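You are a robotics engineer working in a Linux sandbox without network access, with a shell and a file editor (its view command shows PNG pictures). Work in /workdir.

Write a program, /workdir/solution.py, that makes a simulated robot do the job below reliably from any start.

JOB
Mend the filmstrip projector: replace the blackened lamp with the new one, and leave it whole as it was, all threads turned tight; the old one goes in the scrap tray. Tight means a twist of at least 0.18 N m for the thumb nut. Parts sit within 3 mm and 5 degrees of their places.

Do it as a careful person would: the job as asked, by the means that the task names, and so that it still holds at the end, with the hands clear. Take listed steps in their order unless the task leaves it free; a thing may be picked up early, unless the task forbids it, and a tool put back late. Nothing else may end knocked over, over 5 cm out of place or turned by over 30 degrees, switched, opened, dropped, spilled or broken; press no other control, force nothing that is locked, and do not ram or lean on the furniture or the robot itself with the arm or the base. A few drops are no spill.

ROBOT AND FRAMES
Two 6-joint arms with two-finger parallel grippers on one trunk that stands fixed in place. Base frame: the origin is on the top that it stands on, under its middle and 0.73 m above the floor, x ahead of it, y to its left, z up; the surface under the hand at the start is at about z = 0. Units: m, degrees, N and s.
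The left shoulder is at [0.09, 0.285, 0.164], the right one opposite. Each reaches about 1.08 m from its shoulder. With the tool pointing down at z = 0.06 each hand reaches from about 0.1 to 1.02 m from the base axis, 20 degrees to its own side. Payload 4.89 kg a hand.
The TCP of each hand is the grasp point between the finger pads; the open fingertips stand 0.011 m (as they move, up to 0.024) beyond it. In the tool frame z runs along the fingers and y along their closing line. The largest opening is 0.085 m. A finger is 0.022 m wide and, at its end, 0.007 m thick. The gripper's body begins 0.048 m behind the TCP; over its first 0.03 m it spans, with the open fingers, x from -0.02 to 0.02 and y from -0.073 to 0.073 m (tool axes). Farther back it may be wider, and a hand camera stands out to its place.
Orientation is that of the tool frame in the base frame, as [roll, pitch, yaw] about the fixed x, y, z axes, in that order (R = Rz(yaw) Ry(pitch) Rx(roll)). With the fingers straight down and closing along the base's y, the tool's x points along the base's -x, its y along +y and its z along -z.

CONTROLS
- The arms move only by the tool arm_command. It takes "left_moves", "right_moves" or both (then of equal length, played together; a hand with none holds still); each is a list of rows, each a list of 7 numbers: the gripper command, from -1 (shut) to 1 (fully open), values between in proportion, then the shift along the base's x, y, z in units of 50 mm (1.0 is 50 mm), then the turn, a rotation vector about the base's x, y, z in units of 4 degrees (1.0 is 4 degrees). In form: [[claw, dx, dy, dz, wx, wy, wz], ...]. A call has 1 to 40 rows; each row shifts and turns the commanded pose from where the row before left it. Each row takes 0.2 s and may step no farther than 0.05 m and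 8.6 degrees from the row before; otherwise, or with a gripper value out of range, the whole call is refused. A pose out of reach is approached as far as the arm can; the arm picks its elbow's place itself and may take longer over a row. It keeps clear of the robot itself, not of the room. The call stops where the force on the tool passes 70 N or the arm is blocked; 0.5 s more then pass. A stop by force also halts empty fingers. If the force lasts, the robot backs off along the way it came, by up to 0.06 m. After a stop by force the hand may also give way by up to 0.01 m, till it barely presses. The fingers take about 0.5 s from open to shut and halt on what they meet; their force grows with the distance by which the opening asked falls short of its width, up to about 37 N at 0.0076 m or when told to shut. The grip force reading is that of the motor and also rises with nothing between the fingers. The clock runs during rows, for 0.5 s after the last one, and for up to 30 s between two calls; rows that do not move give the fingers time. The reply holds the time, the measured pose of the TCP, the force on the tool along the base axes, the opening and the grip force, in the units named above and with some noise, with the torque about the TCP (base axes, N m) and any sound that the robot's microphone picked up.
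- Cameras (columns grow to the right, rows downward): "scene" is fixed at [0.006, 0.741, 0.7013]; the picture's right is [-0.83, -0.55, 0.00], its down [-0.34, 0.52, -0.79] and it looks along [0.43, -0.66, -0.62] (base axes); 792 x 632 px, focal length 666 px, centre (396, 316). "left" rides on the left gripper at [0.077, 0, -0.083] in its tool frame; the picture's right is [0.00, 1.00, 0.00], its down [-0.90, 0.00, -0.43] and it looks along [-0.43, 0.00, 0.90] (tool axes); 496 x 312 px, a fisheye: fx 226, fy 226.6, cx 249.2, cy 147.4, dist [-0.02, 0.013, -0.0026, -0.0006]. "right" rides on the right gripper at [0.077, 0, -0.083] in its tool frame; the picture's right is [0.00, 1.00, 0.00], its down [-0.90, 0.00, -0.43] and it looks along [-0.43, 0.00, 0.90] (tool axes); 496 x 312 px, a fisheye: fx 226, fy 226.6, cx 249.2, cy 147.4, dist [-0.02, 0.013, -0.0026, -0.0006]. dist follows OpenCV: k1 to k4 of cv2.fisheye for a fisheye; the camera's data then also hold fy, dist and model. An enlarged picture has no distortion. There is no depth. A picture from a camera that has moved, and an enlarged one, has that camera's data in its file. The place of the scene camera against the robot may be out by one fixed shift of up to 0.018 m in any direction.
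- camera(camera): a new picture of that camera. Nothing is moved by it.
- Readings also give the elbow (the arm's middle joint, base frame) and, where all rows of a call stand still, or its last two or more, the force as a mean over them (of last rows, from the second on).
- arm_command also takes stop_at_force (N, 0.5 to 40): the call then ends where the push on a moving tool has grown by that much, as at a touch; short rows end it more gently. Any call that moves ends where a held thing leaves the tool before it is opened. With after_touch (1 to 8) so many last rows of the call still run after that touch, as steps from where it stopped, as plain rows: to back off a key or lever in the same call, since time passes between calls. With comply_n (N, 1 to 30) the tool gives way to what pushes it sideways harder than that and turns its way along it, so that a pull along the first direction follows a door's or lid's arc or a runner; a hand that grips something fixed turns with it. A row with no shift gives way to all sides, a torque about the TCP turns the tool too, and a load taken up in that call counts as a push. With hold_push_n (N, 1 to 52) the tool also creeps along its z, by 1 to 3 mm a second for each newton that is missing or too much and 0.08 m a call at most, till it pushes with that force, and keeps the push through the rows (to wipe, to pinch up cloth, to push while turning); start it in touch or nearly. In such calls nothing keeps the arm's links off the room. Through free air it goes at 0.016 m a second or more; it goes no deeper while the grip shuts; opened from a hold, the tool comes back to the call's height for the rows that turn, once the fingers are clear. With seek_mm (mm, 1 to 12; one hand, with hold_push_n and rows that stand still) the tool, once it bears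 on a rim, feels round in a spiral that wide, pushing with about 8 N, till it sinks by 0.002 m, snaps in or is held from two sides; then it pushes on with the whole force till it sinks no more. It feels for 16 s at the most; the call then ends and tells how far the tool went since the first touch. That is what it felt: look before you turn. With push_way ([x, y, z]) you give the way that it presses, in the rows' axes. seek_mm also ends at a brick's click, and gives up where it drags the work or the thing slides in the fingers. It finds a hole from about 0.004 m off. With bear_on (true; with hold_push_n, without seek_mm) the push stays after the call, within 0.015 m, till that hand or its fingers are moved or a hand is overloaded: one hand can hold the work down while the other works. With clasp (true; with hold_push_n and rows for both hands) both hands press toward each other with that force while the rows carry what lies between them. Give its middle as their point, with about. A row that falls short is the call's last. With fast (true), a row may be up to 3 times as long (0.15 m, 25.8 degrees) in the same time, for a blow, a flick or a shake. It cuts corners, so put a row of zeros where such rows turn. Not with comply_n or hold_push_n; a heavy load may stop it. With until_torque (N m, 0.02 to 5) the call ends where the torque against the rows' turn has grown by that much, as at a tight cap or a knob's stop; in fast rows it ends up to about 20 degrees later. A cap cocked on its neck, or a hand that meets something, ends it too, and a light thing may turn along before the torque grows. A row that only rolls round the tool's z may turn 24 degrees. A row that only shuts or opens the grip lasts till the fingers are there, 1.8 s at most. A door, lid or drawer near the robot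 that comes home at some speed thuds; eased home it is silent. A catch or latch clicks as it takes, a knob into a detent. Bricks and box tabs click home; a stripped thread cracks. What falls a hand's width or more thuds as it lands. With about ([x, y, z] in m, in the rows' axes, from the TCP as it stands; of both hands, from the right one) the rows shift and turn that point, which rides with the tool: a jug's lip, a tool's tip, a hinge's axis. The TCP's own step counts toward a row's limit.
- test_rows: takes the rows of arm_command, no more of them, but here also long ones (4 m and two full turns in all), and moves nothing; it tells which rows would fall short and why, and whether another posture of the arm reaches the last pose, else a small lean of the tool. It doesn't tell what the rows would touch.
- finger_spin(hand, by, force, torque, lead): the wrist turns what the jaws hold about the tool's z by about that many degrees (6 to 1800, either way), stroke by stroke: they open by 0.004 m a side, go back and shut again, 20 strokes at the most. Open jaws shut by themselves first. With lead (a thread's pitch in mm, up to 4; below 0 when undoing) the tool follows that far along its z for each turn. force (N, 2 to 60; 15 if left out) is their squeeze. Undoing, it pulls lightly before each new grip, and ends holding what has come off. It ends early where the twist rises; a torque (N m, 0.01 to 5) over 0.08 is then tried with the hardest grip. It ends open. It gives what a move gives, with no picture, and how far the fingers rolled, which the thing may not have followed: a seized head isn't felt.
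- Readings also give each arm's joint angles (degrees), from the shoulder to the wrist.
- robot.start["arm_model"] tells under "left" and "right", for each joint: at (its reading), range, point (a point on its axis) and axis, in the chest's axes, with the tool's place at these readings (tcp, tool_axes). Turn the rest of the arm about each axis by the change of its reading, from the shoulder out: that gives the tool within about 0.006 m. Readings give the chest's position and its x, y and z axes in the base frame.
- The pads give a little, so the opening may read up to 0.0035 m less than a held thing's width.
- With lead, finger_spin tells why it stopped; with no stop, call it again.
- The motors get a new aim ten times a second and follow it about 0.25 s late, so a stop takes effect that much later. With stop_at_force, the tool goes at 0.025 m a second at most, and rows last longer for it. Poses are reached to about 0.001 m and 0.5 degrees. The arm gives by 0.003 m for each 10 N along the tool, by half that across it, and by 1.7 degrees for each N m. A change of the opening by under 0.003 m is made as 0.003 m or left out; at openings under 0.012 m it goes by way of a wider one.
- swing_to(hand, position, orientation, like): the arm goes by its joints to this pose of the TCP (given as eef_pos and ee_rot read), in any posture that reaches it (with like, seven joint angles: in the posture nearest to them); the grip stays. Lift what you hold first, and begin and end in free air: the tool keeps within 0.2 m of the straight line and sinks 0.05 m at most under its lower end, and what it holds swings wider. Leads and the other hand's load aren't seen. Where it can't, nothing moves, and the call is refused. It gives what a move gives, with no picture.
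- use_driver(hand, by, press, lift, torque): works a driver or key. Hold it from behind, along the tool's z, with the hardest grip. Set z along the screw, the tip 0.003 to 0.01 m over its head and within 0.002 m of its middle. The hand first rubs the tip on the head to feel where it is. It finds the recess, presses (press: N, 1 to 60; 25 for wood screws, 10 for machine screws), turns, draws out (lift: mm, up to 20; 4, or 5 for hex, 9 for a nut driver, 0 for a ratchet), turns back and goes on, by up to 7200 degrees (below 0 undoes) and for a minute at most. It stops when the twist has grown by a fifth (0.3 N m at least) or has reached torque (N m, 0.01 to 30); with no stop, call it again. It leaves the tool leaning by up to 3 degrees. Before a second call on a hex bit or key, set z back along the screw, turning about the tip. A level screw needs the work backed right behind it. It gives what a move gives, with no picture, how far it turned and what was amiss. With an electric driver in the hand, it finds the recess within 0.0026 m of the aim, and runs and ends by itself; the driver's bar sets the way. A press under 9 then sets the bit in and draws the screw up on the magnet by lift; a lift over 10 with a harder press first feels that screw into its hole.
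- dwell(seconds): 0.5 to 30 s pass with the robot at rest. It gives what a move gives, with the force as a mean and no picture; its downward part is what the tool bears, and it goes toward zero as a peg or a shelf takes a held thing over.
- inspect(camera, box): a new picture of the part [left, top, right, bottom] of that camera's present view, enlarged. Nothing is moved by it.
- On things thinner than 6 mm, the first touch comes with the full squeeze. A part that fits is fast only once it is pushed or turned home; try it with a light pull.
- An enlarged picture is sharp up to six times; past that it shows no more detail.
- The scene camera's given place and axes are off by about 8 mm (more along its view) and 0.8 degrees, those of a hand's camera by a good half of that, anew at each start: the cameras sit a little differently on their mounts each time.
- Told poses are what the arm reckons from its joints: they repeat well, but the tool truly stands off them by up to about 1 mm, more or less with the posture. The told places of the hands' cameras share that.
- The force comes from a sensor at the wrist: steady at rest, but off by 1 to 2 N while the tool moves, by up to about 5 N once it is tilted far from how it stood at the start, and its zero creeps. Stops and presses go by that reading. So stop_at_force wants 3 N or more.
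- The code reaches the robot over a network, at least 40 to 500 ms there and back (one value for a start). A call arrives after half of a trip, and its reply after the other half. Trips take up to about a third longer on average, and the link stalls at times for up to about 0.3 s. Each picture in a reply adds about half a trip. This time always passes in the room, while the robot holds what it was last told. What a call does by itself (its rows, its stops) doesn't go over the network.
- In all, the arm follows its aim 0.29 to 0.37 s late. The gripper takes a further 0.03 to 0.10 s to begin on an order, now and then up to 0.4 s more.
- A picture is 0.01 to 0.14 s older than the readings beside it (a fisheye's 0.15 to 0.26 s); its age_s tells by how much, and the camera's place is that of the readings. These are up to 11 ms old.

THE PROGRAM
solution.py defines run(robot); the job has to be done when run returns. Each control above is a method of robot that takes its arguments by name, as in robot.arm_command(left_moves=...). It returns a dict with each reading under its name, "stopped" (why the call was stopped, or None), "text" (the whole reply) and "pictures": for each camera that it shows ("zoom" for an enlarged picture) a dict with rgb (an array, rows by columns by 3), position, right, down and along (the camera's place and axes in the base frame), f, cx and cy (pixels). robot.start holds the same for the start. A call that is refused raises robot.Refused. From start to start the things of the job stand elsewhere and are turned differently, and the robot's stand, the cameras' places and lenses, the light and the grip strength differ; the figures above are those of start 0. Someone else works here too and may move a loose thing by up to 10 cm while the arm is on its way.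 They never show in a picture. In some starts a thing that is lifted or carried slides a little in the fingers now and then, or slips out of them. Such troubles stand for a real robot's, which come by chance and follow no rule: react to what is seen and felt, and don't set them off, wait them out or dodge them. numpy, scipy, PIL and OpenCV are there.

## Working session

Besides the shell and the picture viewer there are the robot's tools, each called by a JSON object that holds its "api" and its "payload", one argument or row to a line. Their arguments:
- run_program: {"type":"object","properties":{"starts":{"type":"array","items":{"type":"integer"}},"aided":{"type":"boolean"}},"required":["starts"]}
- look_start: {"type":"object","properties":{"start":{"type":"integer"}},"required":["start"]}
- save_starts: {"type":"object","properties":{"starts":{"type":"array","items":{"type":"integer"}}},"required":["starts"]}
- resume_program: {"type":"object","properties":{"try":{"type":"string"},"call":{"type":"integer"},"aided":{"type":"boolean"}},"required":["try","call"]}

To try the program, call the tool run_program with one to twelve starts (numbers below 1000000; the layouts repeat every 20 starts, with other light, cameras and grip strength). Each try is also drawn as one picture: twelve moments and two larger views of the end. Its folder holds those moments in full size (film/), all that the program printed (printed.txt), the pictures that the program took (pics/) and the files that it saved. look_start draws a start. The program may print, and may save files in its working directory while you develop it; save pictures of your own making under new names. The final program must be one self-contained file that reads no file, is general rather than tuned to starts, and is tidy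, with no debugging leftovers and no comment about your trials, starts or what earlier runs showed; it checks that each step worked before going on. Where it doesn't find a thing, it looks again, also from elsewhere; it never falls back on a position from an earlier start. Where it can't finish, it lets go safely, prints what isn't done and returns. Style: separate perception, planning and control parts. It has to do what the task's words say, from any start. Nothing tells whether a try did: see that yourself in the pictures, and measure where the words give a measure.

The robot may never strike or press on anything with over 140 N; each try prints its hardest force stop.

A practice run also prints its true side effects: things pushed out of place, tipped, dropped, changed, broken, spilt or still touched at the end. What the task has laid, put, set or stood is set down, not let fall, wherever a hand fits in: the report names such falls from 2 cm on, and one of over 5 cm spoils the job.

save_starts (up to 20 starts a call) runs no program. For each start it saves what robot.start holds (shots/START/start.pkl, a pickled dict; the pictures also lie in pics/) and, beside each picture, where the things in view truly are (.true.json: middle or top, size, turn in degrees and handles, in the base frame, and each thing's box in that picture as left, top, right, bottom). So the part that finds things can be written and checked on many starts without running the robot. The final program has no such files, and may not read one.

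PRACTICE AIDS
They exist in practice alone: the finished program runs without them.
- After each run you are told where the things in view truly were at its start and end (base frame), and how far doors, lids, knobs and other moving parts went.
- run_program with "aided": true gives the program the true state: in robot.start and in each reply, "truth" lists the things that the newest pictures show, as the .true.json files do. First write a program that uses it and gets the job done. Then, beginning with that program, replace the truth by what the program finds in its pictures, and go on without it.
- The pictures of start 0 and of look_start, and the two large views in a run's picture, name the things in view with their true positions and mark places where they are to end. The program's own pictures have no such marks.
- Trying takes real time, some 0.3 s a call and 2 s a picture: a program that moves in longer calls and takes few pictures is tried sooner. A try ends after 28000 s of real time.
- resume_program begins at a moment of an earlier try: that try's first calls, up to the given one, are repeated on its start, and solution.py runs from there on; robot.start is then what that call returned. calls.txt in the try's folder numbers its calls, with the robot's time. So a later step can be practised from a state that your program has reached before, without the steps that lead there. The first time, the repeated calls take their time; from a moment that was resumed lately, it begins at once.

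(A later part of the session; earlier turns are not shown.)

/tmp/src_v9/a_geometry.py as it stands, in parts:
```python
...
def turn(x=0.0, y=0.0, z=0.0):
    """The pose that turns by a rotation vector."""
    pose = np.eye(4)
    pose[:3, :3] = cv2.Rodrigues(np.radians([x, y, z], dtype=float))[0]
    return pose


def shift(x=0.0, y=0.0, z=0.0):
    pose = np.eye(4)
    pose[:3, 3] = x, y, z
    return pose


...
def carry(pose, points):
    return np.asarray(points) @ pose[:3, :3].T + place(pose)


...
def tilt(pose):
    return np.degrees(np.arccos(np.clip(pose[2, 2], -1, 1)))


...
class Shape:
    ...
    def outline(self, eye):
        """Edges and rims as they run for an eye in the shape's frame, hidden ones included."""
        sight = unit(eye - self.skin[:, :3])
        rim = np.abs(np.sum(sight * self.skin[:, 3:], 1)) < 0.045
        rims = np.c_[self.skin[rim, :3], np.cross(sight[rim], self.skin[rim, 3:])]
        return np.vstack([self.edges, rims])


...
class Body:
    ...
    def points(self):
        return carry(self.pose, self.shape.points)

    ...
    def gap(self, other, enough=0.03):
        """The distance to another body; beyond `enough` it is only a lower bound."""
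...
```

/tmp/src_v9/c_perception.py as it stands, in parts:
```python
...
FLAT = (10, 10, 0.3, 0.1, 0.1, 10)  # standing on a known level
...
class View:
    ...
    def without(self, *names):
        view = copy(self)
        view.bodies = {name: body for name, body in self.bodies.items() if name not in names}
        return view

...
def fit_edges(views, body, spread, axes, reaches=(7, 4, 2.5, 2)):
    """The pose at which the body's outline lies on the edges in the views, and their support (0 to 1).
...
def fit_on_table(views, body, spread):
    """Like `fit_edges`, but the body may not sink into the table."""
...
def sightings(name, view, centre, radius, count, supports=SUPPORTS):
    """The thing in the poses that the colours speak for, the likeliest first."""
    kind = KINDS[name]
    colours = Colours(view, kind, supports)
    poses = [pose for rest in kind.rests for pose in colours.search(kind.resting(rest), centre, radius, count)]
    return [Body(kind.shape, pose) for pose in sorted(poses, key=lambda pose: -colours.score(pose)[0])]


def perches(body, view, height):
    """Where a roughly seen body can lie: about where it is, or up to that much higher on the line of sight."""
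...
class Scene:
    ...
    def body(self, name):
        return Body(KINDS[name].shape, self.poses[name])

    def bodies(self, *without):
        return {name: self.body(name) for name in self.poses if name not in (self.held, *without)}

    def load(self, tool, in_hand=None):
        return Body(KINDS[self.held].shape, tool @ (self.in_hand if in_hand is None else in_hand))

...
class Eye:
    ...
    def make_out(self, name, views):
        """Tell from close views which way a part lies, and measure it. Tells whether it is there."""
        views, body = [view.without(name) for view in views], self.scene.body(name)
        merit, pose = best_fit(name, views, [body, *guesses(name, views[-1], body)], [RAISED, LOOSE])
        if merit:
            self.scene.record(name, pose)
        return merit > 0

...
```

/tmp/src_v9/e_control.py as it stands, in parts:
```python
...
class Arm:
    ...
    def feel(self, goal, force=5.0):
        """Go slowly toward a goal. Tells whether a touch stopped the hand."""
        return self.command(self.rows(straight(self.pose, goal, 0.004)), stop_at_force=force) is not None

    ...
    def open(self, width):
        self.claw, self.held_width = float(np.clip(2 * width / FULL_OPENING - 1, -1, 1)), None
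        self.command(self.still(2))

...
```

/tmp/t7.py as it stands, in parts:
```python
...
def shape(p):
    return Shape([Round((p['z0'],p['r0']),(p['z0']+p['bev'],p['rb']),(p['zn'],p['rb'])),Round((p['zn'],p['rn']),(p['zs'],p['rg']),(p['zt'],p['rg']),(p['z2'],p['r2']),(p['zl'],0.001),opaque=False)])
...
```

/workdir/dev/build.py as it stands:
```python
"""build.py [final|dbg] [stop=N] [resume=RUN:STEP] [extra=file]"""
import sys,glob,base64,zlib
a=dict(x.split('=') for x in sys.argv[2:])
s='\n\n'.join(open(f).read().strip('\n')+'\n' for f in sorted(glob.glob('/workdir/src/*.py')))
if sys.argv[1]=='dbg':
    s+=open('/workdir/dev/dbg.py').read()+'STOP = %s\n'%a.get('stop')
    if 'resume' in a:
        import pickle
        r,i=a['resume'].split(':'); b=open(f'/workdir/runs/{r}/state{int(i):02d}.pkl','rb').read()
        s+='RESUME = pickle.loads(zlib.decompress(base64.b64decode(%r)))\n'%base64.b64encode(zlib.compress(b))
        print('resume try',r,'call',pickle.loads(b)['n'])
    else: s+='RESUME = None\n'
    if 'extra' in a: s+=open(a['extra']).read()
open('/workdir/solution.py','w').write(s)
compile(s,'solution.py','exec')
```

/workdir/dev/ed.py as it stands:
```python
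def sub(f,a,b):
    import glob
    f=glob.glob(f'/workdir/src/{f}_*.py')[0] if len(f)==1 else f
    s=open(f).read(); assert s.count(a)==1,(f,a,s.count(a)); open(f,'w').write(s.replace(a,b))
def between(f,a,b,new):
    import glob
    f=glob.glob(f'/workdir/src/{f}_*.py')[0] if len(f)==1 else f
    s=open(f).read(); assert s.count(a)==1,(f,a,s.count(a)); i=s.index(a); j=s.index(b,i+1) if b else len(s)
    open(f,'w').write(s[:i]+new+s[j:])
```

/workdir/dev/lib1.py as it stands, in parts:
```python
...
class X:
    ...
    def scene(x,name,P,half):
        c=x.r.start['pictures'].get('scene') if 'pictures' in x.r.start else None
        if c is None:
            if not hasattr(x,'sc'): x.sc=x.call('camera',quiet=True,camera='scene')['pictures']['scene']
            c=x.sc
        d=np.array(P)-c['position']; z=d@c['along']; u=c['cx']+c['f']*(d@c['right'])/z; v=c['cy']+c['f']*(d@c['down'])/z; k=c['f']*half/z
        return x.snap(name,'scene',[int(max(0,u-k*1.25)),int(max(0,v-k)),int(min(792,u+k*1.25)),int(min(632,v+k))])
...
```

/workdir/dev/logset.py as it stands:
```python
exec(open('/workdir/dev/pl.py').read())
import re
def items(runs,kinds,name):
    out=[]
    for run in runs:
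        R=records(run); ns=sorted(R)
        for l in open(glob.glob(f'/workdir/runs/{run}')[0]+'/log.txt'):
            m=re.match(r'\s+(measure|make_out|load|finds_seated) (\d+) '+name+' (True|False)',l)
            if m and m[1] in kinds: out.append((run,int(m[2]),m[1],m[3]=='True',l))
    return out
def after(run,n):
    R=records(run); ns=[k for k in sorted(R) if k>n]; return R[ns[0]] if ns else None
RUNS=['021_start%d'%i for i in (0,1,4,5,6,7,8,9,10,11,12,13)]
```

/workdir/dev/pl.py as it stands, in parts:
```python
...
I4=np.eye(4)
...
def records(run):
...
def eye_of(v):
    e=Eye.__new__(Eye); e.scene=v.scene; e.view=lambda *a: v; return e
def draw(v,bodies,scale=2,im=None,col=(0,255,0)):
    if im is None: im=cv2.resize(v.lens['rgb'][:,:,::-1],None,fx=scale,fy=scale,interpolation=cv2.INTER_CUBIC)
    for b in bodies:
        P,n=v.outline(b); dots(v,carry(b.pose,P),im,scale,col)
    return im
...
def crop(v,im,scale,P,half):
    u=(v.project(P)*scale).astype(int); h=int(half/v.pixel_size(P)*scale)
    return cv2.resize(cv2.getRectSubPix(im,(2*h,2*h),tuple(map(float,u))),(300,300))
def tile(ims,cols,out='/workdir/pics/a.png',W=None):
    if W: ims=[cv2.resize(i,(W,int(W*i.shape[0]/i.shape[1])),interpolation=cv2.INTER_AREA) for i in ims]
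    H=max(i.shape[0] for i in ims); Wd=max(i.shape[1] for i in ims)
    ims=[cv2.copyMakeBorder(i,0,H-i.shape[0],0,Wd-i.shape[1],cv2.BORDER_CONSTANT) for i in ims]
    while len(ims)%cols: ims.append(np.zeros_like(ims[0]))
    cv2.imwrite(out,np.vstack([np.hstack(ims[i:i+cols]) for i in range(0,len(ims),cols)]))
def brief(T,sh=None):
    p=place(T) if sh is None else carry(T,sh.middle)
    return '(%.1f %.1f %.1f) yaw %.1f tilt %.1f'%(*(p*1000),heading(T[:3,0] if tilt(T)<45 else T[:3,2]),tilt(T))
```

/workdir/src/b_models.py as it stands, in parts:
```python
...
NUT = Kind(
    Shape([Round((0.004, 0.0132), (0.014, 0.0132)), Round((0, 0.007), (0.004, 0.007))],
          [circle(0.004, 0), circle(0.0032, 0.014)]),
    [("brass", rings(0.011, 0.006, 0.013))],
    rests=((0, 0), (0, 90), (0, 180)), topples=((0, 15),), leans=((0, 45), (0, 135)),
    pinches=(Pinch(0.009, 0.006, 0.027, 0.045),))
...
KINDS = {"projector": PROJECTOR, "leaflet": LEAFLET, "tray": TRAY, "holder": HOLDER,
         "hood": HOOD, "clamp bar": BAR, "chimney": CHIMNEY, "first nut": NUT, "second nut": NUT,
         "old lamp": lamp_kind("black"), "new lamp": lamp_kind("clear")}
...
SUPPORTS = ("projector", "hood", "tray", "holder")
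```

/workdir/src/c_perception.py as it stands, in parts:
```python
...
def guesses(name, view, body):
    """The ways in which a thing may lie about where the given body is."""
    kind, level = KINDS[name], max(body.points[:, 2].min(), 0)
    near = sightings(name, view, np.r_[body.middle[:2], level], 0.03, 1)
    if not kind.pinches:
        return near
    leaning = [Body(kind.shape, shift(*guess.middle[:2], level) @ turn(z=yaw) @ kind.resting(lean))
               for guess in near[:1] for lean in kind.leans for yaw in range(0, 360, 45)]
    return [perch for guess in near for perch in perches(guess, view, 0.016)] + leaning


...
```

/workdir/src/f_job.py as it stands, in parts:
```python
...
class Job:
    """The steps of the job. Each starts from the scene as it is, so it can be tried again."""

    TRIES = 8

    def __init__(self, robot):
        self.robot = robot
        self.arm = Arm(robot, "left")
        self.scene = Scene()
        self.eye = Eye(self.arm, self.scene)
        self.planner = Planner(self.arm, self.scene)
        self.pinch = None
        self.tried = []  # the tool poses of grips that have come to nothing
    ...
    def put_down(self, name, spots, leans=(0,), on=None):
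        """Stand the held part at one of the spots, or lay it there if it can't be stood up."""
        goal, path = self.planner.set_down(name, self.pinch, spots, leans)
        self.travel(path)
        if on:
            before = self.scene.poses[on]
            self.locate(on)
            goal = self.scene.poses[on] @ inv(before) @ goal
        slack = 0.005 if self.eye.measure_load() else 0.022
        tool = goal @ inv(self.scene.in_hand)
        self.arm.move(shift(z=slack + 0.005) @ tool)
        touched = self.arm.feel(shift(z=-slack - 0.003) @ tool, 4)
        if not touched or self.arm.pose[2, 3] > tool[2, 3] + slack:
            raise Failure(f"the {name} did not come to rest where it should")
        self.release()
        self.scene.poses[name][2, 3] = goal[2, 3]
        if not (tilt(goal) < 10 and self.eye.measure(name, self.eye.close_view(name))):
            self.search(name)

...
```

```bash
cd /workdir; cat > dev/pairs.py <<'E'
exec(open('/workdir/dev/logset.py').read())
RUNS=[os.path.basename(os.path.dirname(p)) for p in sorted(glob.glob('/workdir/runs/0[34]*/pics')) if p.split('/')[-2][:3] in ('038','042')]
TN={'clamp bar':'bar','chimney':'chimney','first nut':'thumb nut','second nut':'thumb nut','old lamp':'blackened lamp','new lamp':'new lamp','hood':'lamp hood'}
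out={}
for name in TN:
    prev=None
    for run,n,kind,ok,l in items(RUNS,('make_out',),name):
        if n not in records(run): continue
        v=load(run,n)
        if prev and prev[0]==run and n-prev[1].n<=8: v.scene.poses[name]=prev[2]; views=[prev[1],v]
        else: views=[v]
        ok=eye_of(v).make_out(name,views); T=v.scene.poses[name]; m=carry(T,KINDS[name].shape.middle)
        c=[t for t in v.r['truth'] or [] if TN[name] in t['name'] and 'centre' in t]
        if len(views)==2 and c:
            t=min(c,key=lambda t:norm(m-t['centre'])); out[name,run,n]=(ok,((m-t['centre'])*1000).round(1),round(tilt(T)),t.get('tilt'),t['centre'][2])
        prev=(run,v,T) if len(views)==1 and ok else None
pickle.dump(out,open(sys.argv[1],'wb')); print(len(out))
E
(time python dev/pairs.py /tmp/p_before.pkl) 2>&1 | grep -v '^$\|user\|sys' &
sleep 8
python - <<'E'
exec(open('dev/ed.py').read())
between('c','def fit_on_table(','def sightings(','''def fit_on_table(views, body, spread):
    """Like `fit_edges`, but the body may not sink into the table, nor float over it unless its outline says so."""
    pose, support = fit_edges(views, body, spread, np.eye(4))
    fitted, lowered = Body(body.shape, pose), Body(body.shape, shift(z=-0.005) @ pose)
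    depth, way = -fitted.points[:, 2].min(), views[-1].eye - fitted.middle
    borne = any(lowered.gap(other) < 0 for name, other in views[-1].bodies.items() if name in SUPPORTS)
    if abs(depth) < 0.002 or depth < 0 and borne:
        return pose, support
    lying = fit_edges(views, Body(body.shape, shift(*way * depth / way[2]) @ pose), FLAT, np.eye(4))
    return lying if depth > 0 or lying[1] > 0.85 * support else (pose, support)


''')
E
(time python dev/pairs.py /tmp/p_after.pkl) 2>&1 | grep -v '^$\|user\|sys'; wait
python - <<'E'
import pickle,numpy as np
a=pickle.load(open('/tmp/p_before.pkl','rb')); b=pickle.load(open('/tmp/p_after.pkl','rb'))
for k in a:
    if k not in b: print('gone',k,a[k]); continue
    if a[k][0]!=b[k][0] or np.abs(a[k][1]-b[k][1]).max()>0.7 or np.abs(b[k][1]).max()>2.5: print(k,a[k][:3],'->',b[k])
E
```

```text
106
real	5m7.674s
106
real	5m20.455s
('clamp bar', '042_start59', 479) (np.True_, array([ 0.4, -1.7,  6.8]), 107) -> (np.True_, array([ 0.5,  0. , -0.5]), 107, 107, 0.009)
('first nut', '042_start55', 633) (np.True_, array([ 0.7,  0.3, -0.1]), 90) -> (np.True_, array([ 2.7, -3.1, -0.1]), 90, 90, 0.014)
```

```bash
cd /workdir; grep -a "make_out 6[23]. first nut" runs/042_start55/log.txt | cut -c1-200; cat > /tmp/b6.py <<'E'
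exec(open('/workdir/dev/pl.py').read())
name='first nut'; R=records('042_start55'); ns=[n for n in sorted(R) if 625<n<=633]; print(ns)
_f=fit_on_table
def fit_on_table(views,body,spread):
    r=_f(views,body,spread); r0=fit_edges(views,body,spread,I4); print('   ',brief(body.pose,NUT.shape),'->',brief(r0[0],NUT.shape),'%.2f'%r0[1],'=>',brief(r[0],NUT.shape),'%.2f'%r[1],len(views[-1].outline(Body(body.shape,r[0]))[0])) if r[1]>.45 else 0; return r
v1,v2=load('042_start55',ns[-2]),load('042_start55',ns[-1])
eye_of(v1).make_out(name,[v1]); print(brief(v1.scene.poses[name],NUT.shape)); v2.scene.poses[name]=v1.scene.poses[name]
eye_of(v2).make_out(name,[v1,v2]); T=v2.scene.poses[name]; print(brief(T,NUT.shape))
tile([crop(v,draw(v.without(name),[Body(NUT.shape,T)],2),2,carry(T,NUT.shape.middle),.03) for v in (v1,v2)],2,W=500)
E
python /tmp/b6.py
```

```text
   make_out 629 first nut True [(0.45, 90), (0.44, 90), (0.18, 49)] ('(224.1 -71.4 15.9) yaw 119.5 tilt 90.0', 'ERR [ 1.6 -3.4  1.9] true yaw -151.0 tilt 90') 2.0s
   make_out 633 first nut True [(0.61, 90), (0.42, 90), (0.41, 90)] ('(216.3 -55.6 13.9) yaw -60.4 tilt 90.0', 'ERR [ 0.7  0.3 -0.1] true yaw -151.0 tilt 90') 3.0s
[628, 629, 632, 633]
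(220.6 -65.4 15.9) yaw 119.5 tilt 90.0
(220.6 -65.4 15.9) yaw 119.5 tilt 90.0
```

View /workdir/pics/a.png

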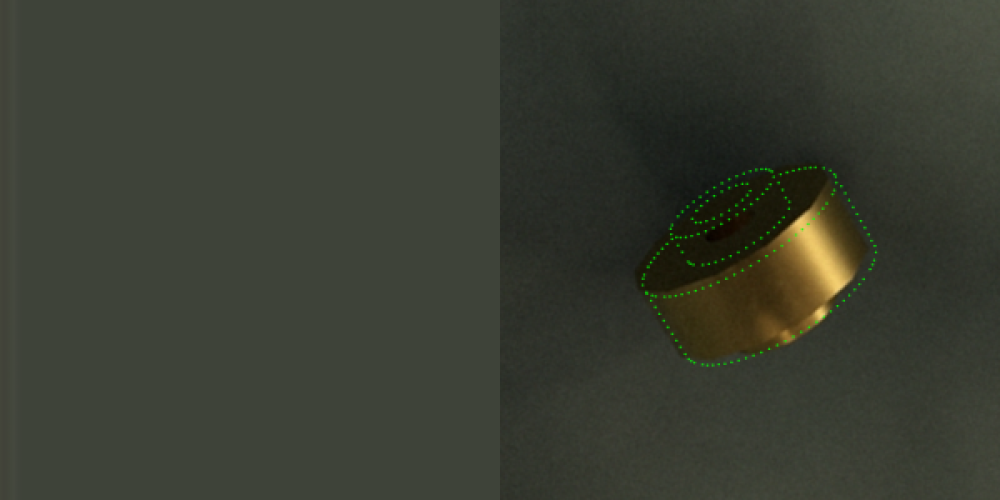

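```bash
cd /workdir; sed -i "s/load('042_start55',ns\[-2\])/load('042_start55',629)/; s/r\[1\]>.45/r[1]>.3/" /tmp/b6.py; python /tmp/b6.py
```

```text
[628, 629, 632, 633]
    (221.3 -65.3 14.9) yaw 119.8 tilt 90.0 -> (220.6 -65.4 15.9) yaw 119.5 tilt 90.0 0.45 => (221.5 -65.4 13.2) yaw 119.4 tilt 90.0 0.43 146
    (221.3 -65.3 14.9) yaw 119.8 tilt 90.0 -> (220.6 -65.4 15.9) yaw 119.4 tilt 90.1 0.45 => (221.4 -65.4 13.2) yaw 119.5 tilt 90.1 0.42 151
    (221.3 -65.0 14.9) yaw 120.8 tilt 90.0 -> (220.6 -65.4 15.7) yaw 119.5 tilt 90.0 0.44 => (221.5 -65.4 13.2) yaw 119.5 tilt 90.0 0.43 146
    (221.3 -65.0 14.9) yaw 120.8 tilt 90.0 -> (220.6 -65.4 15.8) yaw 119.4 tilt 90.0 0.45 => (221.5 -65.4 13.2) yaw 119.5 tilt 90.0 0.42 146
(221.5 -65.4 13.2) yaw 119.4 tilt 90.0
    (221.8 -65.0 13.2) yaw 119.4 tilt 90.0 -> (221.7 -65.1 13.9) yaw 119.6 tilt 90.0 0.42 => (221.7 -65.1 13.9) yaw 119.6 tilt 90.0 0.42 182
    (221.8 -65.0 13.2) yaw 119.4 tilt 90.0 -> (221.7 -65.1 13.9) yaw 119.7 tilt 90.0 0.42 => (221.7 -65.1 13.9) yaw 119.7 tilt 90.0 0.42 182
    (221.8 -65.0 13.2) yaw 117.9 tilt 90.0 -> (221.7 -65.1 13.9) yaw 119.6 tilt 90.0 0.42 => (221.7 -65.1 13.9) yaw 119.6 tilt 90.0 0.42 183
    (221.8 -65.0 13.2) yaw 117.9 tilt 90.0 -> (221.7 -65.1 13.9) yaw 119.7 tilt 90.0 0.41 => (221.7 -65.1 13.9) yaw 119.7 tilt 90.0 0.41 185
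(221.7 -65.1 13.9) yaw 119.6 tilt 90.0
```

View /workdir/pics/a.png

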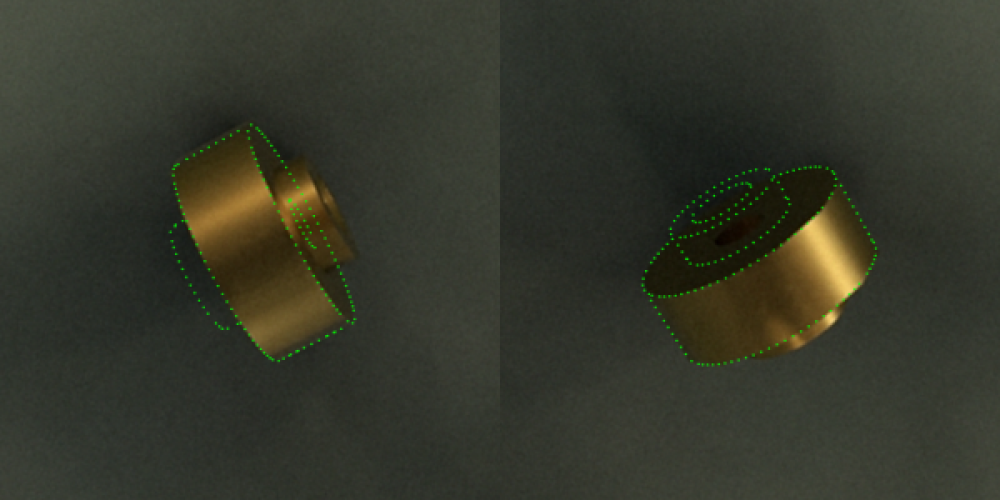

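```bash
cd /workdir; python - <<'E'
exec(open('dev/ed.py').read())
sub('c','''    return [perch for guess in near for perch in perches(guess, view, 0.016)] + leaning
''','''    for guess in [guess for guess in near if 45 < tilt(guess.pose) < 135]:  # it may as well lie end for end
        pivot = shift(*carry(guess.pose, (0, 0, kind.pinches[0].height)))
        near.append(Body(kind.shape, pivot @ turn(z=180) @ inv(pivot) @ guess.pose))
    return [perch for guess in near for perch in perches(guess, view, 0.016)] + leaning
''')
sub('f','    TRIES = 8\n','    TRIES = 12\n')
sub('f','touched = self.arm.feel(shift(z=-slack - 0.003) @ tool, 4)','touched = self.arm.feel(shift(z=-slack - 0.015) @ tool, 4)')
E
python /tmp/b6.py | tail -1; grep -n "recover" src/*.py dev/dbg.py; grep -a "fit the clamp bar after" -A14 runs/042_start59/log.txt | cut -c1-150 | head -5; sed -n 120,200p dev/dbg.py; cat dev/fake.py
```

```text
(219.7 -61.7 13.9) yaw -60.4 tilt 90.0
src/f_job.py:51:                    self.recover()
src/f_job.py:115:    def recover(self):
dev/dbg.py:114:            if self.lost: self.recover()
== 13 fit the clamp bar after call 358 cpu 77
360 arm 890.0 l [0.3283, 0.1207, 0.1735] [-179.8, -0.3, -179.5] F [1.3, -0.6, -1.8] w 0.028 
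361 arm 893.3 l [0.295, 0.3381, 0.1739] [154.7, -47.2, 141.5] F [2.0, -0.4, -1.8] w 0.028 
363 arm 895.2 l [0.2936, 0.3392, 0.0705] [154.2, -47.0, 142.1] F [2.2, -0.3, -1.5] w 0.028 
   measure 364 clamp bar True sup 0.44 (281.1 401.7 20.0) yaw -147.4 tilt 107.1 moved [-1.  -0.8  0. ] ERR [-1.3 -4.5  8.6] true yaw 32.0 tilt 107 0.3
                     start={k: v for k, v in self.robot.start.items() if k in ('arm_model', 'chest position')}, lens={k: v for k, v in self.eye.lens.items() if k != 'rgb'}), open('state%02d.pkl' % i, 'wb'))
    return _attempt(self, label, step)
Job.attempt = _dattempt
_run = run
def run(robot):
    if RESUME:
        robot.start.update(RESUME['start']); robot.start['pictures'] = {'left': dict(RESUME['lens'], rgb=np.zeros((312, 496, 3), np.uint8))}
    try: _run(robot)
    except Exception:
        log(traceback.format_exc()); raise
# ---- fault injection: DROPS = [(part, n-th hold of it, share of the carried distance in m)], chosen per start by PLAN
_DROP = {'count': {}, 'left': None}
_hold = Job.hold
def _dhold(self, name, grip):
    _hold(self, name, grip)
    _DROP['left'] = _plan(self.robot).pop(_DROP['step'], None)
Job.hold = _dhold
def _plan(robot):
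    if 'plan' not in _DROP:
        lamp = [t['centre'] for t in robot.start.get('truth', []) if t['name'] == 'new lamp']
        key = min(LAMPS, key=lambda k: norm(np.array(LAMPS[k]) - lamp[0])) if lamp and not RESUME else 'resume'
        _DROP['plan'] = PLAN.get(key, {}); log('   plan', key, _DROP['plan'])
    return _DROP['plan']
_follow = Arm.follow
def _dfollow(self, path):
    if self.held_width is not None and _DROP['left'] is not None:
        for i, (a, b) in enumerate(zip([self.pose, *path], path)):
            _DROP['left'] -= norm(place(a) - place(b))
            if _DROP['left'] <= 0:
                _DROP['left'] = None; w = self.held_width
                rows = self.rows(path[:i + 2]); rows[-1][0] = min(1, 2 * (w + 0.008) / FULL_OPENING - 1)
                self.held_width = None; log('   INJECT drop')
                self.command(rows + [[rows[-1][0], 0, 0, 0, 0, 0, 0]] * 2); self.held_width = w
                self.command(self.still(2))
                return _follow(self, path[i + 2:] or path[-1:])
    return _follow(self, path)
Arm.follow = _dfollow
LAMPS = {0: [0.183, -0.203, 0.013], 1: [0.325, -0.218, 0.023], 2: [0.292, -0.143, 0.023], 3: [0.25, -0.127, 0.013], 4: [0.236, -0.184, 0.015], 5: [0.252, -0.188, 0.023], 6: [0.225, -0.22, 0.015], 7: [0.369, -0.212, 0.012], 8: [0.317, -0.152, 0.022], 9: [0.321, -0.161, 0.023], 10: [0.282, -0.241, 0.012], 11: [0.329, -0.188, 0.022], 12: [0.279, -0.2, 0.023], 13: [0.286, -0.163, 0.017], 14: [0.285, -0.278, 0.013], 15: [0.318, -0.164, 0.012], 16: [0.307, -0.231, 0.023], 17: [0.27, -0.204, 0.023], 18: [0.299, -0.113, 0.013], 19: [0.294, -0.142, 0.023]}
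PLAN = {}
exec(open('/workdir/dev/pl.py').read())
def euler(p,r):
    T=shift(*p); T[:3,:3]=Rotation.from_euler('xyz',r,degrees=True).as_matrix(); return T
class FakeArm:
    side='left'
    def __init__(s,start=0):
        st=pickle.load(open(f'/workdir/shots/{start}/start.pkl','rb'))
        s.robot=type('R',(),{'start':st}); s.chain=Chain(st,'left'); s.joints=list(st['left_joint angles']); s.pose=euler(st['left_eef_pos'],st['left_ee_rot']); s.opening=0.04; s.tests=0
    def follow(s,path):
        c=s.chain; a=np.array(s.joints)[c.used]
        for goal in path:
            for _ in range(20):
                tool,points,axes=c.forward(a)
                e=np.r_[place(goal)-place(tool),np.radians(rotation_between(tool,goal))]
                if abs(e).max()<1e-5: break
                J=np.c_[np.cross(axes,place(tool)-points),axes].T
                a=a+np.degrees(np.clip(np.linalg.solve(J.T@J+1e-6*np.eye(6),J.T@e),-.5,.5))
        j=np.zeros(7); j[c.used]=a; s.joints=list(j); s.pose=path[-1]
    def reaches(s,path): s.tests+=1; return True
def state(run,i):
    st=pickle.load(open(glob.glob(f'/workdir/runs/{run}')[0]+'/state%02d.pkl'%i,'rb'))
    sc=Scene(); vars(sc).update(st['scene']); vars(sc.table).update(st['table']); return sc
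```

```bash
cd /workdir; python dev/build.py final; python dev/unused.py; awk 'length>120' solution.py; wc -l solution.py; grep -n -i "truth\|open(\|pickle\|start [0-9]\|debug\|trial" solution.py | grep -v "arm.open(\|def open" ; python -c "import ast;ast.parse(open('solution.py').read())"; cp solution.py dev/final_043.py
```

```text
unused ['run', '_']
undefined set()
1954 solution.py
613:            scores = np.array([self.score(trial, shifts) - 0.1 * norm(shifts, axis=1) for trial in poses])
640:    def pose_at(trial):
641:        return pivot @ nudge(trial) @ inv(pivot) @ body.pose
643:    def pixels_at(trial):
644:        pose = pose_at(trial)
```

{"api": "run_program", "payload": {
  "starts": [3000,3001,3002,3003,3004,3005,3006,3007,3008,3009,3010,3011],
  "aided": false
}}

```text
start 3000: the program ran to its end; ended at 1462 s after 513 calls; force stops 0; side effects: none; picture: runs/043_start3000/film.png
truly, at the start (base frame, m): filmstrip projector middle [0.33, 0.065, 0.075], turned -90.0 degrees; lamp hood middle [0.33, 0.12, 0.082], turned -90.0 degrees; new lamp middle [0.183, -0.203, 0.013], turned 166.0 degrees; thumb nut middle [0.288, 0.12, 0.141], turned -90.0 degrees; thumb nut middle [0.372, 0.12, 0.141], turned -90.0 degrees; scrap tray top [0.42, -0.152, 0.004], turned -117.0 degrees; projector leaflet middle [0.556, 0.167, 0.133], turned -94.0 degrees; scrap tray middle [0.42, -0.152, 0.011], turned -117.0 degrees
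truly, at the end (base frame, m): filmstrip projector middle [0.323, 0.069, 0.075], turned -91.0 degrees; lamp hood middle [0.324, 0.124, 0.082], turned -91.0 degrees; thumb nut middle [0.282, 0.125, 0.141], turned 94.0 degrees; thumb nut middle [0.366, 0.123, 0.141], turned 61.0 degrees; blackened lamp middle [0.421, -0.153, 0.035], turned -90.0 degrees; scrap tray top [0.42, -0.152, 0.004], turned -117.0 degrees; projector leaflet middle [0.556, 0.167, 0.133], turned -94.0 degrees; scrap tray middle [0.42, -0.152, 0.011], turned -117.0 degrees; lamp holder middle [0.268, -0.16, 0.011], turned -83.0 degrees
The lamp is replaced and the projector is whole again.

start 3001: the program ran to its end; ended at 1349 s after 447 calls; force stops 0; side effects: none; picture: runs/043_start3001/film.png
truly, at the start (base frame, m): filmstrip projector middle [0.33, 0.065, 0.075], turned -90.0 degrees; lamp hood middle [0.33, 0.12, 0.082], turned -90.0 degrees; new lamp middle [0.325, -0.218, 0.023], turned 70.0 degrees; thumb nut middle [0.288, 0.12, 0.141], turned -90.0 degrees; thumb nut middle [0.372, 0.12, 0.141], turned -90.0 degrees; scrap tray top [0.458, -0.215, 0.004], turned -72.0 degrees; projector leaflet middle [0.567, 0.131, 0.133], turned -86.0 degrees; scrap tray middle [0.458, -0.215, 0.011], turned -72.0 degrees
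truly, at the end (base frame, m): filmstrip projector middle [0.329, 0.066, 0.075], turned -90.0 degrees; lamp hood middle [0.328, 0.121, 0.082], turned -89.0 degrees; thumb nut middle [0.286, 0.12, 0.141], turned -79.0 degrees; thumb nut middle [0.37, 0.121, 0.141], turned -129.0 degrees; blackened lamp middle [0.457, -0.215, 0.035], turned -90.0 degrees; scrap tray top [0.458, -0.215, 0.004], turned -72.0 degrees; projector leaflet middle [0.567, 0.131, 0.133], turned -86.0 degrees; lamp holder middle [0.304, -0.192, 0.011], turned -110.0 degrees; scrap tray middle [0.458, -0.215, 0.011], turned -72.0 degrees
The lamp is replaced and the projector is whole again.

start 3002: the program ran to its end; ended at 1436 s after 503 calls; force stops 0; side effects: none; picture: runs/043_start3002/film.png
truly, at the start (base frame, m): filmstrip projector middle [0.33, 0.065, 0.075], turned -90.0 degrees; lamp hood middle [0.33, 0.12, 0.082], turned -90.0 degrees; new lamp middle [0.292, -0.143, 0.023], turned 153.0 degrees; thumb nut middle [0.288, 0.12, 0.141], turned -90.0 degrees; thumb nut middle [0.372, 0.12, 0.141], turned -90.0 degrees; scrap tray top [0.44, -0.173, 0.004], turned -61.0 degrees; projector leaflet middle [0.576, 0.149, 0.133], turned -98.0 degrees; scrap tray middle [0.44, -0.173, 0.011], turned -61.0 degrees; lamp holder middle [0.294, -0.185, 0.011], turned -113.0 degrees
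truly, at the end (base frame, m): filmstrip projector middle [0.329, 0.067, 0.075], turned -89.0 degrees; lamp hood middle [0.328, 0.122, 0.082], turned -89.0 degrees; thumb nut middle [0.286, 0.121, 0.141], turned -81.0 degrees; thumb nut middle [0.37, 0.122, 0.141], turned -117.0 degrees; blackened lamp middle [0.44, -0.173, 0.035], turned -91.0 degrees; scrap tray top [0.44, -0.173, 0.004], turned -61.0 degrees; projector leaflet middle [0.576, 0.149, 0.133], turned -98.0 degrees; scrap tray middle [0.44, -0.173, 0.011], turned -61.0 degrees; lamp holder middle [0.294, -0.185, 0.011], turned -113.0 degrees
Trying to fit the clamp bar: the clamp bar could not be seen in place.
The lamp is replaced and the projector is whole again.

start 3003: the program ran to its end; ended at 1441 s after 515 calls; force stops 0; side effects: none; picture: runs/043_start3003/film.png
truly, at the start (base frame, m): filmstrip projector middle [0.33, 0.065, 0.075], turned -90.0 degrees; lamp hood middle [0.33, 0.12, 0.082], turned -90.0 degrees; new lamp middle [0.25, -0.128, 0.013], turned -33.0 degrees; thumb nut middle [0.288, 0.12, 0.141], turned -90.0 degrees; thumb nut middle [0.372, 0.12, 0.141], turned -90.0 degrees; scrap tray top [0.435, -0.162, 0.004], turned -91.0 degrees; projector leaflet middle [0.568, 0.138, 0.133], turned -82.0 degrees; scrap tray middle [0.435, -0.162, 0.011], turned -91.0 degrees
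truly, at the end (base frame, m): filmstrip projector middle [0.329, 0.066, 0.075], turned -89.0 degrees; lamp hood middle [0.328, 0.12, 0.082], turned -89.0 degrees; thumb nut middle [0.286, 0.12, 0.141], turned -79.0 degrees; thumb nut middle [0.37, 0.121, 0.141], turned -125.0 degrees; blackened lamp middle [0.435, -0.162, 0.035], turned -89.0 degrees; scrap tray top [0.435, -0.162, 0.004], turned -91.0 degrees; projector leaflet middle [0.568, 0.138, 0.133], turned -82.0 degrees; scrap tray middle [0.435, -0.162, 0.011], turned -91.0 degrees; lamp holder middle [0.296, -0.216, 0.011], turned -87.0 degrees
The lamp is replaced and the projector is whole again.

start 3004: the program ran to its end; ended at 1438 s after 560 calls; force stops 0; side effects: none; picture: runs/043_start3004/film.png
truly, at the start (base frame, m): filmstrip projector middle [0.33, 0.065, 0.075], turned -90.0 degrees; lamp hood middle [0.33, 0.12, 0.082], turned -90.0 degrees; new lamp middle [0.236, -0.184, 0.015], turned -132.0 degrees; thumb nut middle [0.288, 0.12, 0.141], turned -90.0 degrees; thumb nut middle [0.372, 0.12, 0.141], turned -90.0 degrees; scrap tray top [0.418, -0.198, 0.004], turned -89.0 degrees; projector leaflet middle [0.598, 0.039, 0.133], turned -91.0 degrees; scrap tray middle [0.418, -0.198, 0.011], turned -89.0 degrees
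truly, at the end (base frame, m): filmstrip projector middle [0.329, 0.065, 0.075], turned -90.0 degrees; lamp hood middle [0.328, 0.121, 0.082], turned -90.0 degrees; thumb nut middle [0.287, 0.12, 0.141], turned -114.0 degrees; thumb nut middle [0.371, 0.121, 0.141], turned -114.0 degrees; blackened lamp middle [0.419, -0.198, 0.035], turned -90.0 degrees; scrap tray top [0.418, -0.198, 0.004], turned -89.0 degrees; projector leaflet middle [0.598, 0.039, 0.133], turned -91.0 degrees; scrap tray middle [0.418, -0.198, 0.011], turned -89.0 degrees; lamp holder middle [0.302, -0.198, 0.011], turned -69.0 degrees
Trying to stand the new lamp up: the new lamp could not be seen in place.
Trying to take the second nut off: the projector could not be seen in place.
The lamp is replaced and the projector is whole again.

start 3005: the program ran to its end; ended at 1443 s after 519 calls; force stops 0; side effects: none; picture: runs/043_start3005/film.png
truly, at the start (base frame, m): filmstrip projector middle [0.33, 0.065, 0.075], turned -90.0 degrees; lamp hood middle [0.33, 0.12, 0.082], turned -90.0 degrees; new lamp middle [0.252, -0.188, 0.023], turned 113.0 degrees; thumb nut middle [0.288, 0.12, 0.141], turned -90.0 degrees; thumb nut middle [0.372, 0.12, 0.141], turned -90.0 degrees; scrap tray top [0.392, -0.207, 0.004], turned -101.0 degrees; projector leaflet middle [0.559, 0.129, 0.133], turned -97.0 degrees; scrap tray middle [0.392, -0.207, 0.011], turned -101.0 degrees; lamp holder middle [0.27, -0.161, 0.011], turned -93.0 degrees; checked cloth middle [0.329, 0.577, 0.022], its own corners [[0.297, 0.488, 0.001], [0.413, 0.552, 0.001], [0.427, 0.58, 0.001], [0.192, 0.629, 0.001]], 28% lying open
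truly, at the end (base frame, m): filmstrip projector middle [0.329, 0.066, 0.075], turned -89.0 degrees; lamp hood middle [0.328, 0.121, 0.082], turned -89.0 degrees; thumb nut middle [0.286, 0.12, 0.141], turned -83.0 degrees; thumb nut middle [0.37, 0.121, 0.141], turned -103.0 degrees; blackened lamp middle [0.392, -0.207, 0.035], turned -90.0 degrees; scrap tray top [0.392, -0.207, 0.004], turned -101.0 degrees; projector leaflet middle [0.559, 0.129, 0.133], turned -97.0 degrees; lamp holder middle [0.27, -0.161, 0.011], turned -93.0 degrees; scrap tray middle [0.392, -0.207, 0.011], turned -101.0 degrees
Trying to fit the hood: the hood could not be seen in place.
The lamp is replaced and the projector is whole again.

start 3006: the program ran to its end; ended at 1639 s after 512 calls; force stops 0; side effects: none; picture: runs/043_start3006/film.png
truly, at the start (base frame, m): filmstrip projector middle [0.33, 0.065, 0.075], turned -90.0 degrees; lamp hood middle [0.33, 0.12, 0.082], turned -90.0 degrees; new lamp middle [0.225, -0.22, 0.015], turned -124.0 degrees; thumb nut middle [0.288, 0.12, 0.141], turned -90.0 degrees; thumb nut middle [0.372, 0.12, 0.141], turned -90.0 degrees; scrap tray top [0.439, -0.163, 0.004], turned -77.0 degrees; scrap tray middle [0.439, -0.163, 0.011], turned -77.0 degrees; projector leaflet middle [0.561, 0.155, 0.133], turned -85.0 degrees; lamp holder middle [0.286, -0.206, 0.011], turned -101.0 degrees; yellow shirt middle [0.317, -0.379, 0.024], its own corners (two of the hem, then the upper outer ends) [[0.221, -0.366, 0.005], [0.403, -0.291, 0.003], [0.36, -0.355, 0.008], [0.323, -0.434, 0.003]], the middle of its top edge [0.293, -0.313, 0.001], 20% lying open
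truly, at the end (base frame, m): filmstrip projector middle [0.329, 0.065, 0.075], turned -89.0 degrees; lamp hood middle [0.328, 0.12, 0.082], turned -90.0 degrees; thumb nut middle [0.286, 0.12, 0.141], turned -85.0 degrees; thumb nut middle [0.37, 0.121, 0.141], turned -119.0 degrees; blackened lamp middle [0.439, -0.164, 0.035], turned -90.0 degrees; scrap tray top [0.439, -0.163, 0.004], turned -77.0 degrees; projector leaflet middle [0.561, 0.155, 0.133], turned -85.0 degrees; scrap tray middle [0.439, -0.163, 0.011], turned -77.0 degrees; lamp holder middle [0.286, -0.206, 0.011], turned -101.0 degrees
The lamp is replaced and the projector is whole again.

start 3007: the program ran to its end; ended at 1436 s after 515 calls; force stops 0; side effects: none; picture: runs/043_start3007/film.png
truly, at the start (base frame, m): filmstrip projector middle [0.33, 0.065, 0.075], turned -90.0 degrees; lamp hood middle [0.33, 0.12, 0.082], turned -90.0 degrees; new lamp middle [0.369, -0.212, 0.012], turned 145.0 degrees; thumb nut middle [0.288, 0.12, 0.141], turned -90.0 degrees; thumb nut middle [0.372, 0.12, 0.141], turned -90.0 degrees; scrap tray top [0.438, -0.202, 0.004], turned -115.0 degrees; projector leaflet middle [0.555, 0.16, 0.133], turned -91.0 degrees; scrap tray middle [0.438, -0.202, 0.011], turned -115.0 degrees; lamp holder middle [0.277, -0.194, 0.011], turned -110.0 degrees; yellow shirt middle [0.317, -0.379, 0.024], its own corners (two of the hem, then the upper outer ends) [[0.221, -0.366, 0.005], [0.403, -0.291, 0.003], [0.36, -0.355, 0.008], [0.323, -0.434, 0.003]], the middle of its top edge [0.293, -0.313, 0.001], 20% lying open
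truly, at the end (base frame, m): filmstrip projector middle [0.329, 0.066, 0.075], turned -90.0 degrees; lamp hood middle [0.328, 0.121, 0.082], turned -89.0 degrees; thumb nut middle [0.286, 0.12, 0.141], turned -74.0 degrees; thumb nut middle [0.37, 0.121, 0.141], turned -113.0 degrees; blackened lamp middle [0.439, -0.201, 0.035], turned -103.0 degrees; scrap tray top [0.438, -0.202, 0.004], turned -115.0 degrees; projector leaflet middle [0.555, 0.16, 0.133], turned -91.0 degrees; scrap tray middle [0.438, -0.202, 0.011], turned -115.0 degrees; lamp holder middle [0.277, -0.194, 0.011], turned -110.0 degrees
Trying to screw the second nut tight: the second nut could not be seen in place.
The lamp is replaced and the projector is whole again.

start 3008: the program ran to its end; ended at 1430 s after 472 calls; force stops 0; side effects: none; picture: runs/043_start3008/film.png
truly, at the start (base frame, m): filmstrip projector middle [0.33, 0.065, 0.075], turned -90.0 degrees; lamp hood middle [0.33, 0.12, 0.082], turned -90.0 degrees; new lamp middle [0.317, -0.152, 0.022], turned -144.0 degrees; thumb nut middle [0.288, 0.12, 0.141], turned -90.0 degrees; thumb nut middle [0.372, 0.12, 0.141], turned -90.0 degrees; scrap tray top [0.431, -0.226, 0.004], turned -90.0 degrees; projector leaflet middle [0.563, 0.108, 0.133], turned -91.0 degrees; scrap tray middle [0.431, -0.226, 0.011], turned -90.0 degrees
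truly, at the end (base frame, m): filmstrip projector middle [0.329, 0.066, 0.075], turned -90.0 degrees; lamp hood middle [0.328, 0.121, 0.082], turned -89.0 degrees; thumb nut middle [0.286, 0.12, 0.141], turned -89.0 degrees; thumb nut middle [0.37, 0.121, 0.141], turned -108.0 degrees; blackened lamp middle [0.431, -0.225, 0.035], turned -89.0 degrees; scrap tray top [0.431, -0.226, 0.004], turned -90.0 degrees; projector leaflet middle [0.563, 0.108, 0.133], turned -91.0 degrees; lamp holder middle [0.281, -0.184, 0.011], turned -91.0 degrees; scrap tray middle [0.431, -0.226, 0.011], turned -90.0 degrees
The lamp is replaced and the projector is whole again.

start 3009: the program ran to its end; ended at 1413 s after 495 calls; force stops 0; side effects: none; picture: runs/043_start3009/film.png
truly, at the start (base frame, m): filmstrip projector middle [0.33, 0.065, 0.075], turned -90.0 degrees; lamp hood middle [0.33, 0.12, 0.082], turned -90.0 degrees; new lamp middle [0.321, -0.161, 0.023], turned -37.0 degrees; thumb nut middle [0.288, 0.12, 0.141], turned -90.0 degrees; thumb nut middle [0.372, 0.12, 0.141], turned -90.0 degrees; scrap tray top [0.453, -0.178, 0.004], turned -69.0 degrees; projector leaflet middle [0.556, 0.127, 0.133], turned -93.0 degrees; scrap tray middle [0.453, -0.178, 0.011], turned -69.0 degrees; lamp holder middle [0.292, -0.186, 0.011], turned -77.0 degrees
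truly, at the end (base frame, m): filmstrip projector middle [0.329, 0.066, 0.075], turned -89.0 degrees; lamp hood middle [0.328, 0.122, 0.082], turned -89.0 degrees; thumb nut middle [0.286, 0.12, 0.141], turned -79.0 degrees; thumb nut middle [0.37, 0.122, 0.141], turned -121.0 degrees; blackened lamp middle [0.453, -0.177, 0.035], turned -90.0 degrees; scrap tray top [0.453, -0.178, 0.004], turned -69.0 degrees; projector leaflet middle [0.556, 0.127, 0.133], turned -93.0 degrees; scrap tray middle [0.453, -0.178, 0.011], turned -69.0 degrees; lamp holder middle [0.292, -0.186, 0.011], turned -77.0 degrees
Trying to fit the clamp bar: the clamp bar does not go down on its seat.
The lamp is replaced and the projector is whole again.

start 3010: the program ran to its end; ended at 1393 s after 490 calls; force stops 0; side effects: none; picture: runs/043_start3010/film.png
truly, at the start (base frame, m): filmstrip projector middle [0.33, 0.065, 0.075], turned -90.0 degrees; lamp hood middle [0.33, 0.12, 0.082], turned -90.0 degrees; new lamp middle [0.282, -0.24, 0.012], turned -92.0 degrees; thumb nut middle [0.288, 0.12, 0.141], turned -90.0 degrees; thumb nut middle [0.372, 0.12, 0.141], turned -90.0 degrees; scrap tray top [0.409, -0.19, 0.004], turned -97.0 degrees; projector leaflet middle [0.56, 0.15, 0.133], turned -103.0 degrees; scrap tray middle [0.409, -0.19, 0.011], turned -97.0 degrees
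truly, at the end (base frame, m): filmstrip projector middle [0.329, 0.065, 0.075], turned -90.0 degrees; lamp hood middle [0.328, 0.12, 0.082], turned -90.0 degrees; thumb nut middle [0.287, 0.12, 0.141], turned 105.0 degrees; thumb nut middle [0.371, 0.121, 0.141], turned 15.0 degrees; blackened lamp middle [0.41, -0.19, 0.035], turned -90.0 degrees; scrap tray top [0.409, -0.19, 0.004], turned -97.0 degrees; projector leaflet middle [0.56, 0.15, 0.133], turned -103.0 degrees; scrap tray middle [0.409, -0.19, 0.011], turned -97.0 degrees; lamp holder middle [0.266, -0.171, 0.011], turned -63.0 degrees
The lamp is replaced and the projector is whole again.

start 3011: the program ran to its end; ended at 1367 s after 479 calls; force stops 0; side effects: none; picture: runs/043_start3011/film.png
truly, at the start (base frame, m): filmstrip projector middle [0.33, 0.065, 0.075], turned -90.0 degrees; lamp hood middle [0.33, 0.12, 0.082], turned -90.0 degrees; new lamp middle [0.329, -0.188, 0.022], turned 171.0 degrees; thumb nut middle [0.288, 0.12, 0.141], turned -90.0 degrees; thumb nut middle [0.372, 0.12, 0.141], turned -90.0 degrees; scrap tray top [0.423, -0.194, 0.004], turned -75.0 degrees; projector leaflet middle [0.581, 0.118, 0.133], turned -95.0 degrees; scrap tray middle [0.423, -0.194, 0.011], turned -75.0 degrees; lamp holder middle [0.29, -0.193, 0.011], turned -108.0 degrees
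truly, at the end (base frame, m): filmstrip projector middle [0.329, 0.066, 0.075], turned -90.0 degrees; lamp hood middle [0.328, 0.12, 0.082], turned -90.0 degrees; thumb nut middle [0.286, 0.12, 0.141], turned 96.0 degrees; thumb nut middle [0.37, 0.121, 0.141], turned -128.0 degrees; blackened lamp middle [0.423, -0.194, 0.035], turned -90.0 degrees; scrap tray top [0.423, -0.194, 0.004], turned -75.0 degrees; projector leaflet middle [0.581, 0.118, 0.133], turned -95.0 degrees; scrap tray middle [0.423, -0.194, 0.011], turned -75.0 degrees; lamp holder middle [0.29, -0.193, 0.011], turned -108.0 degrees
The lamp is replaced and the projector is whole again.
```

```bash
cd /workdir; ls runs/043_start3009 | head; head -5 runs/043_start3009/calls.txt | cut -c1-300; grep -n "seek" runs/043_start30*/calls.txt | cut -c1-200 | head -40
```

```text
calls.txt
film
film.png
pics
printed.txt
solution.py
1 1.3 s arm_command
2 4.2 s arm_command
3 5.9 s arm_command
4 6.0 s test_rows
5 10.3 s arm_command
```

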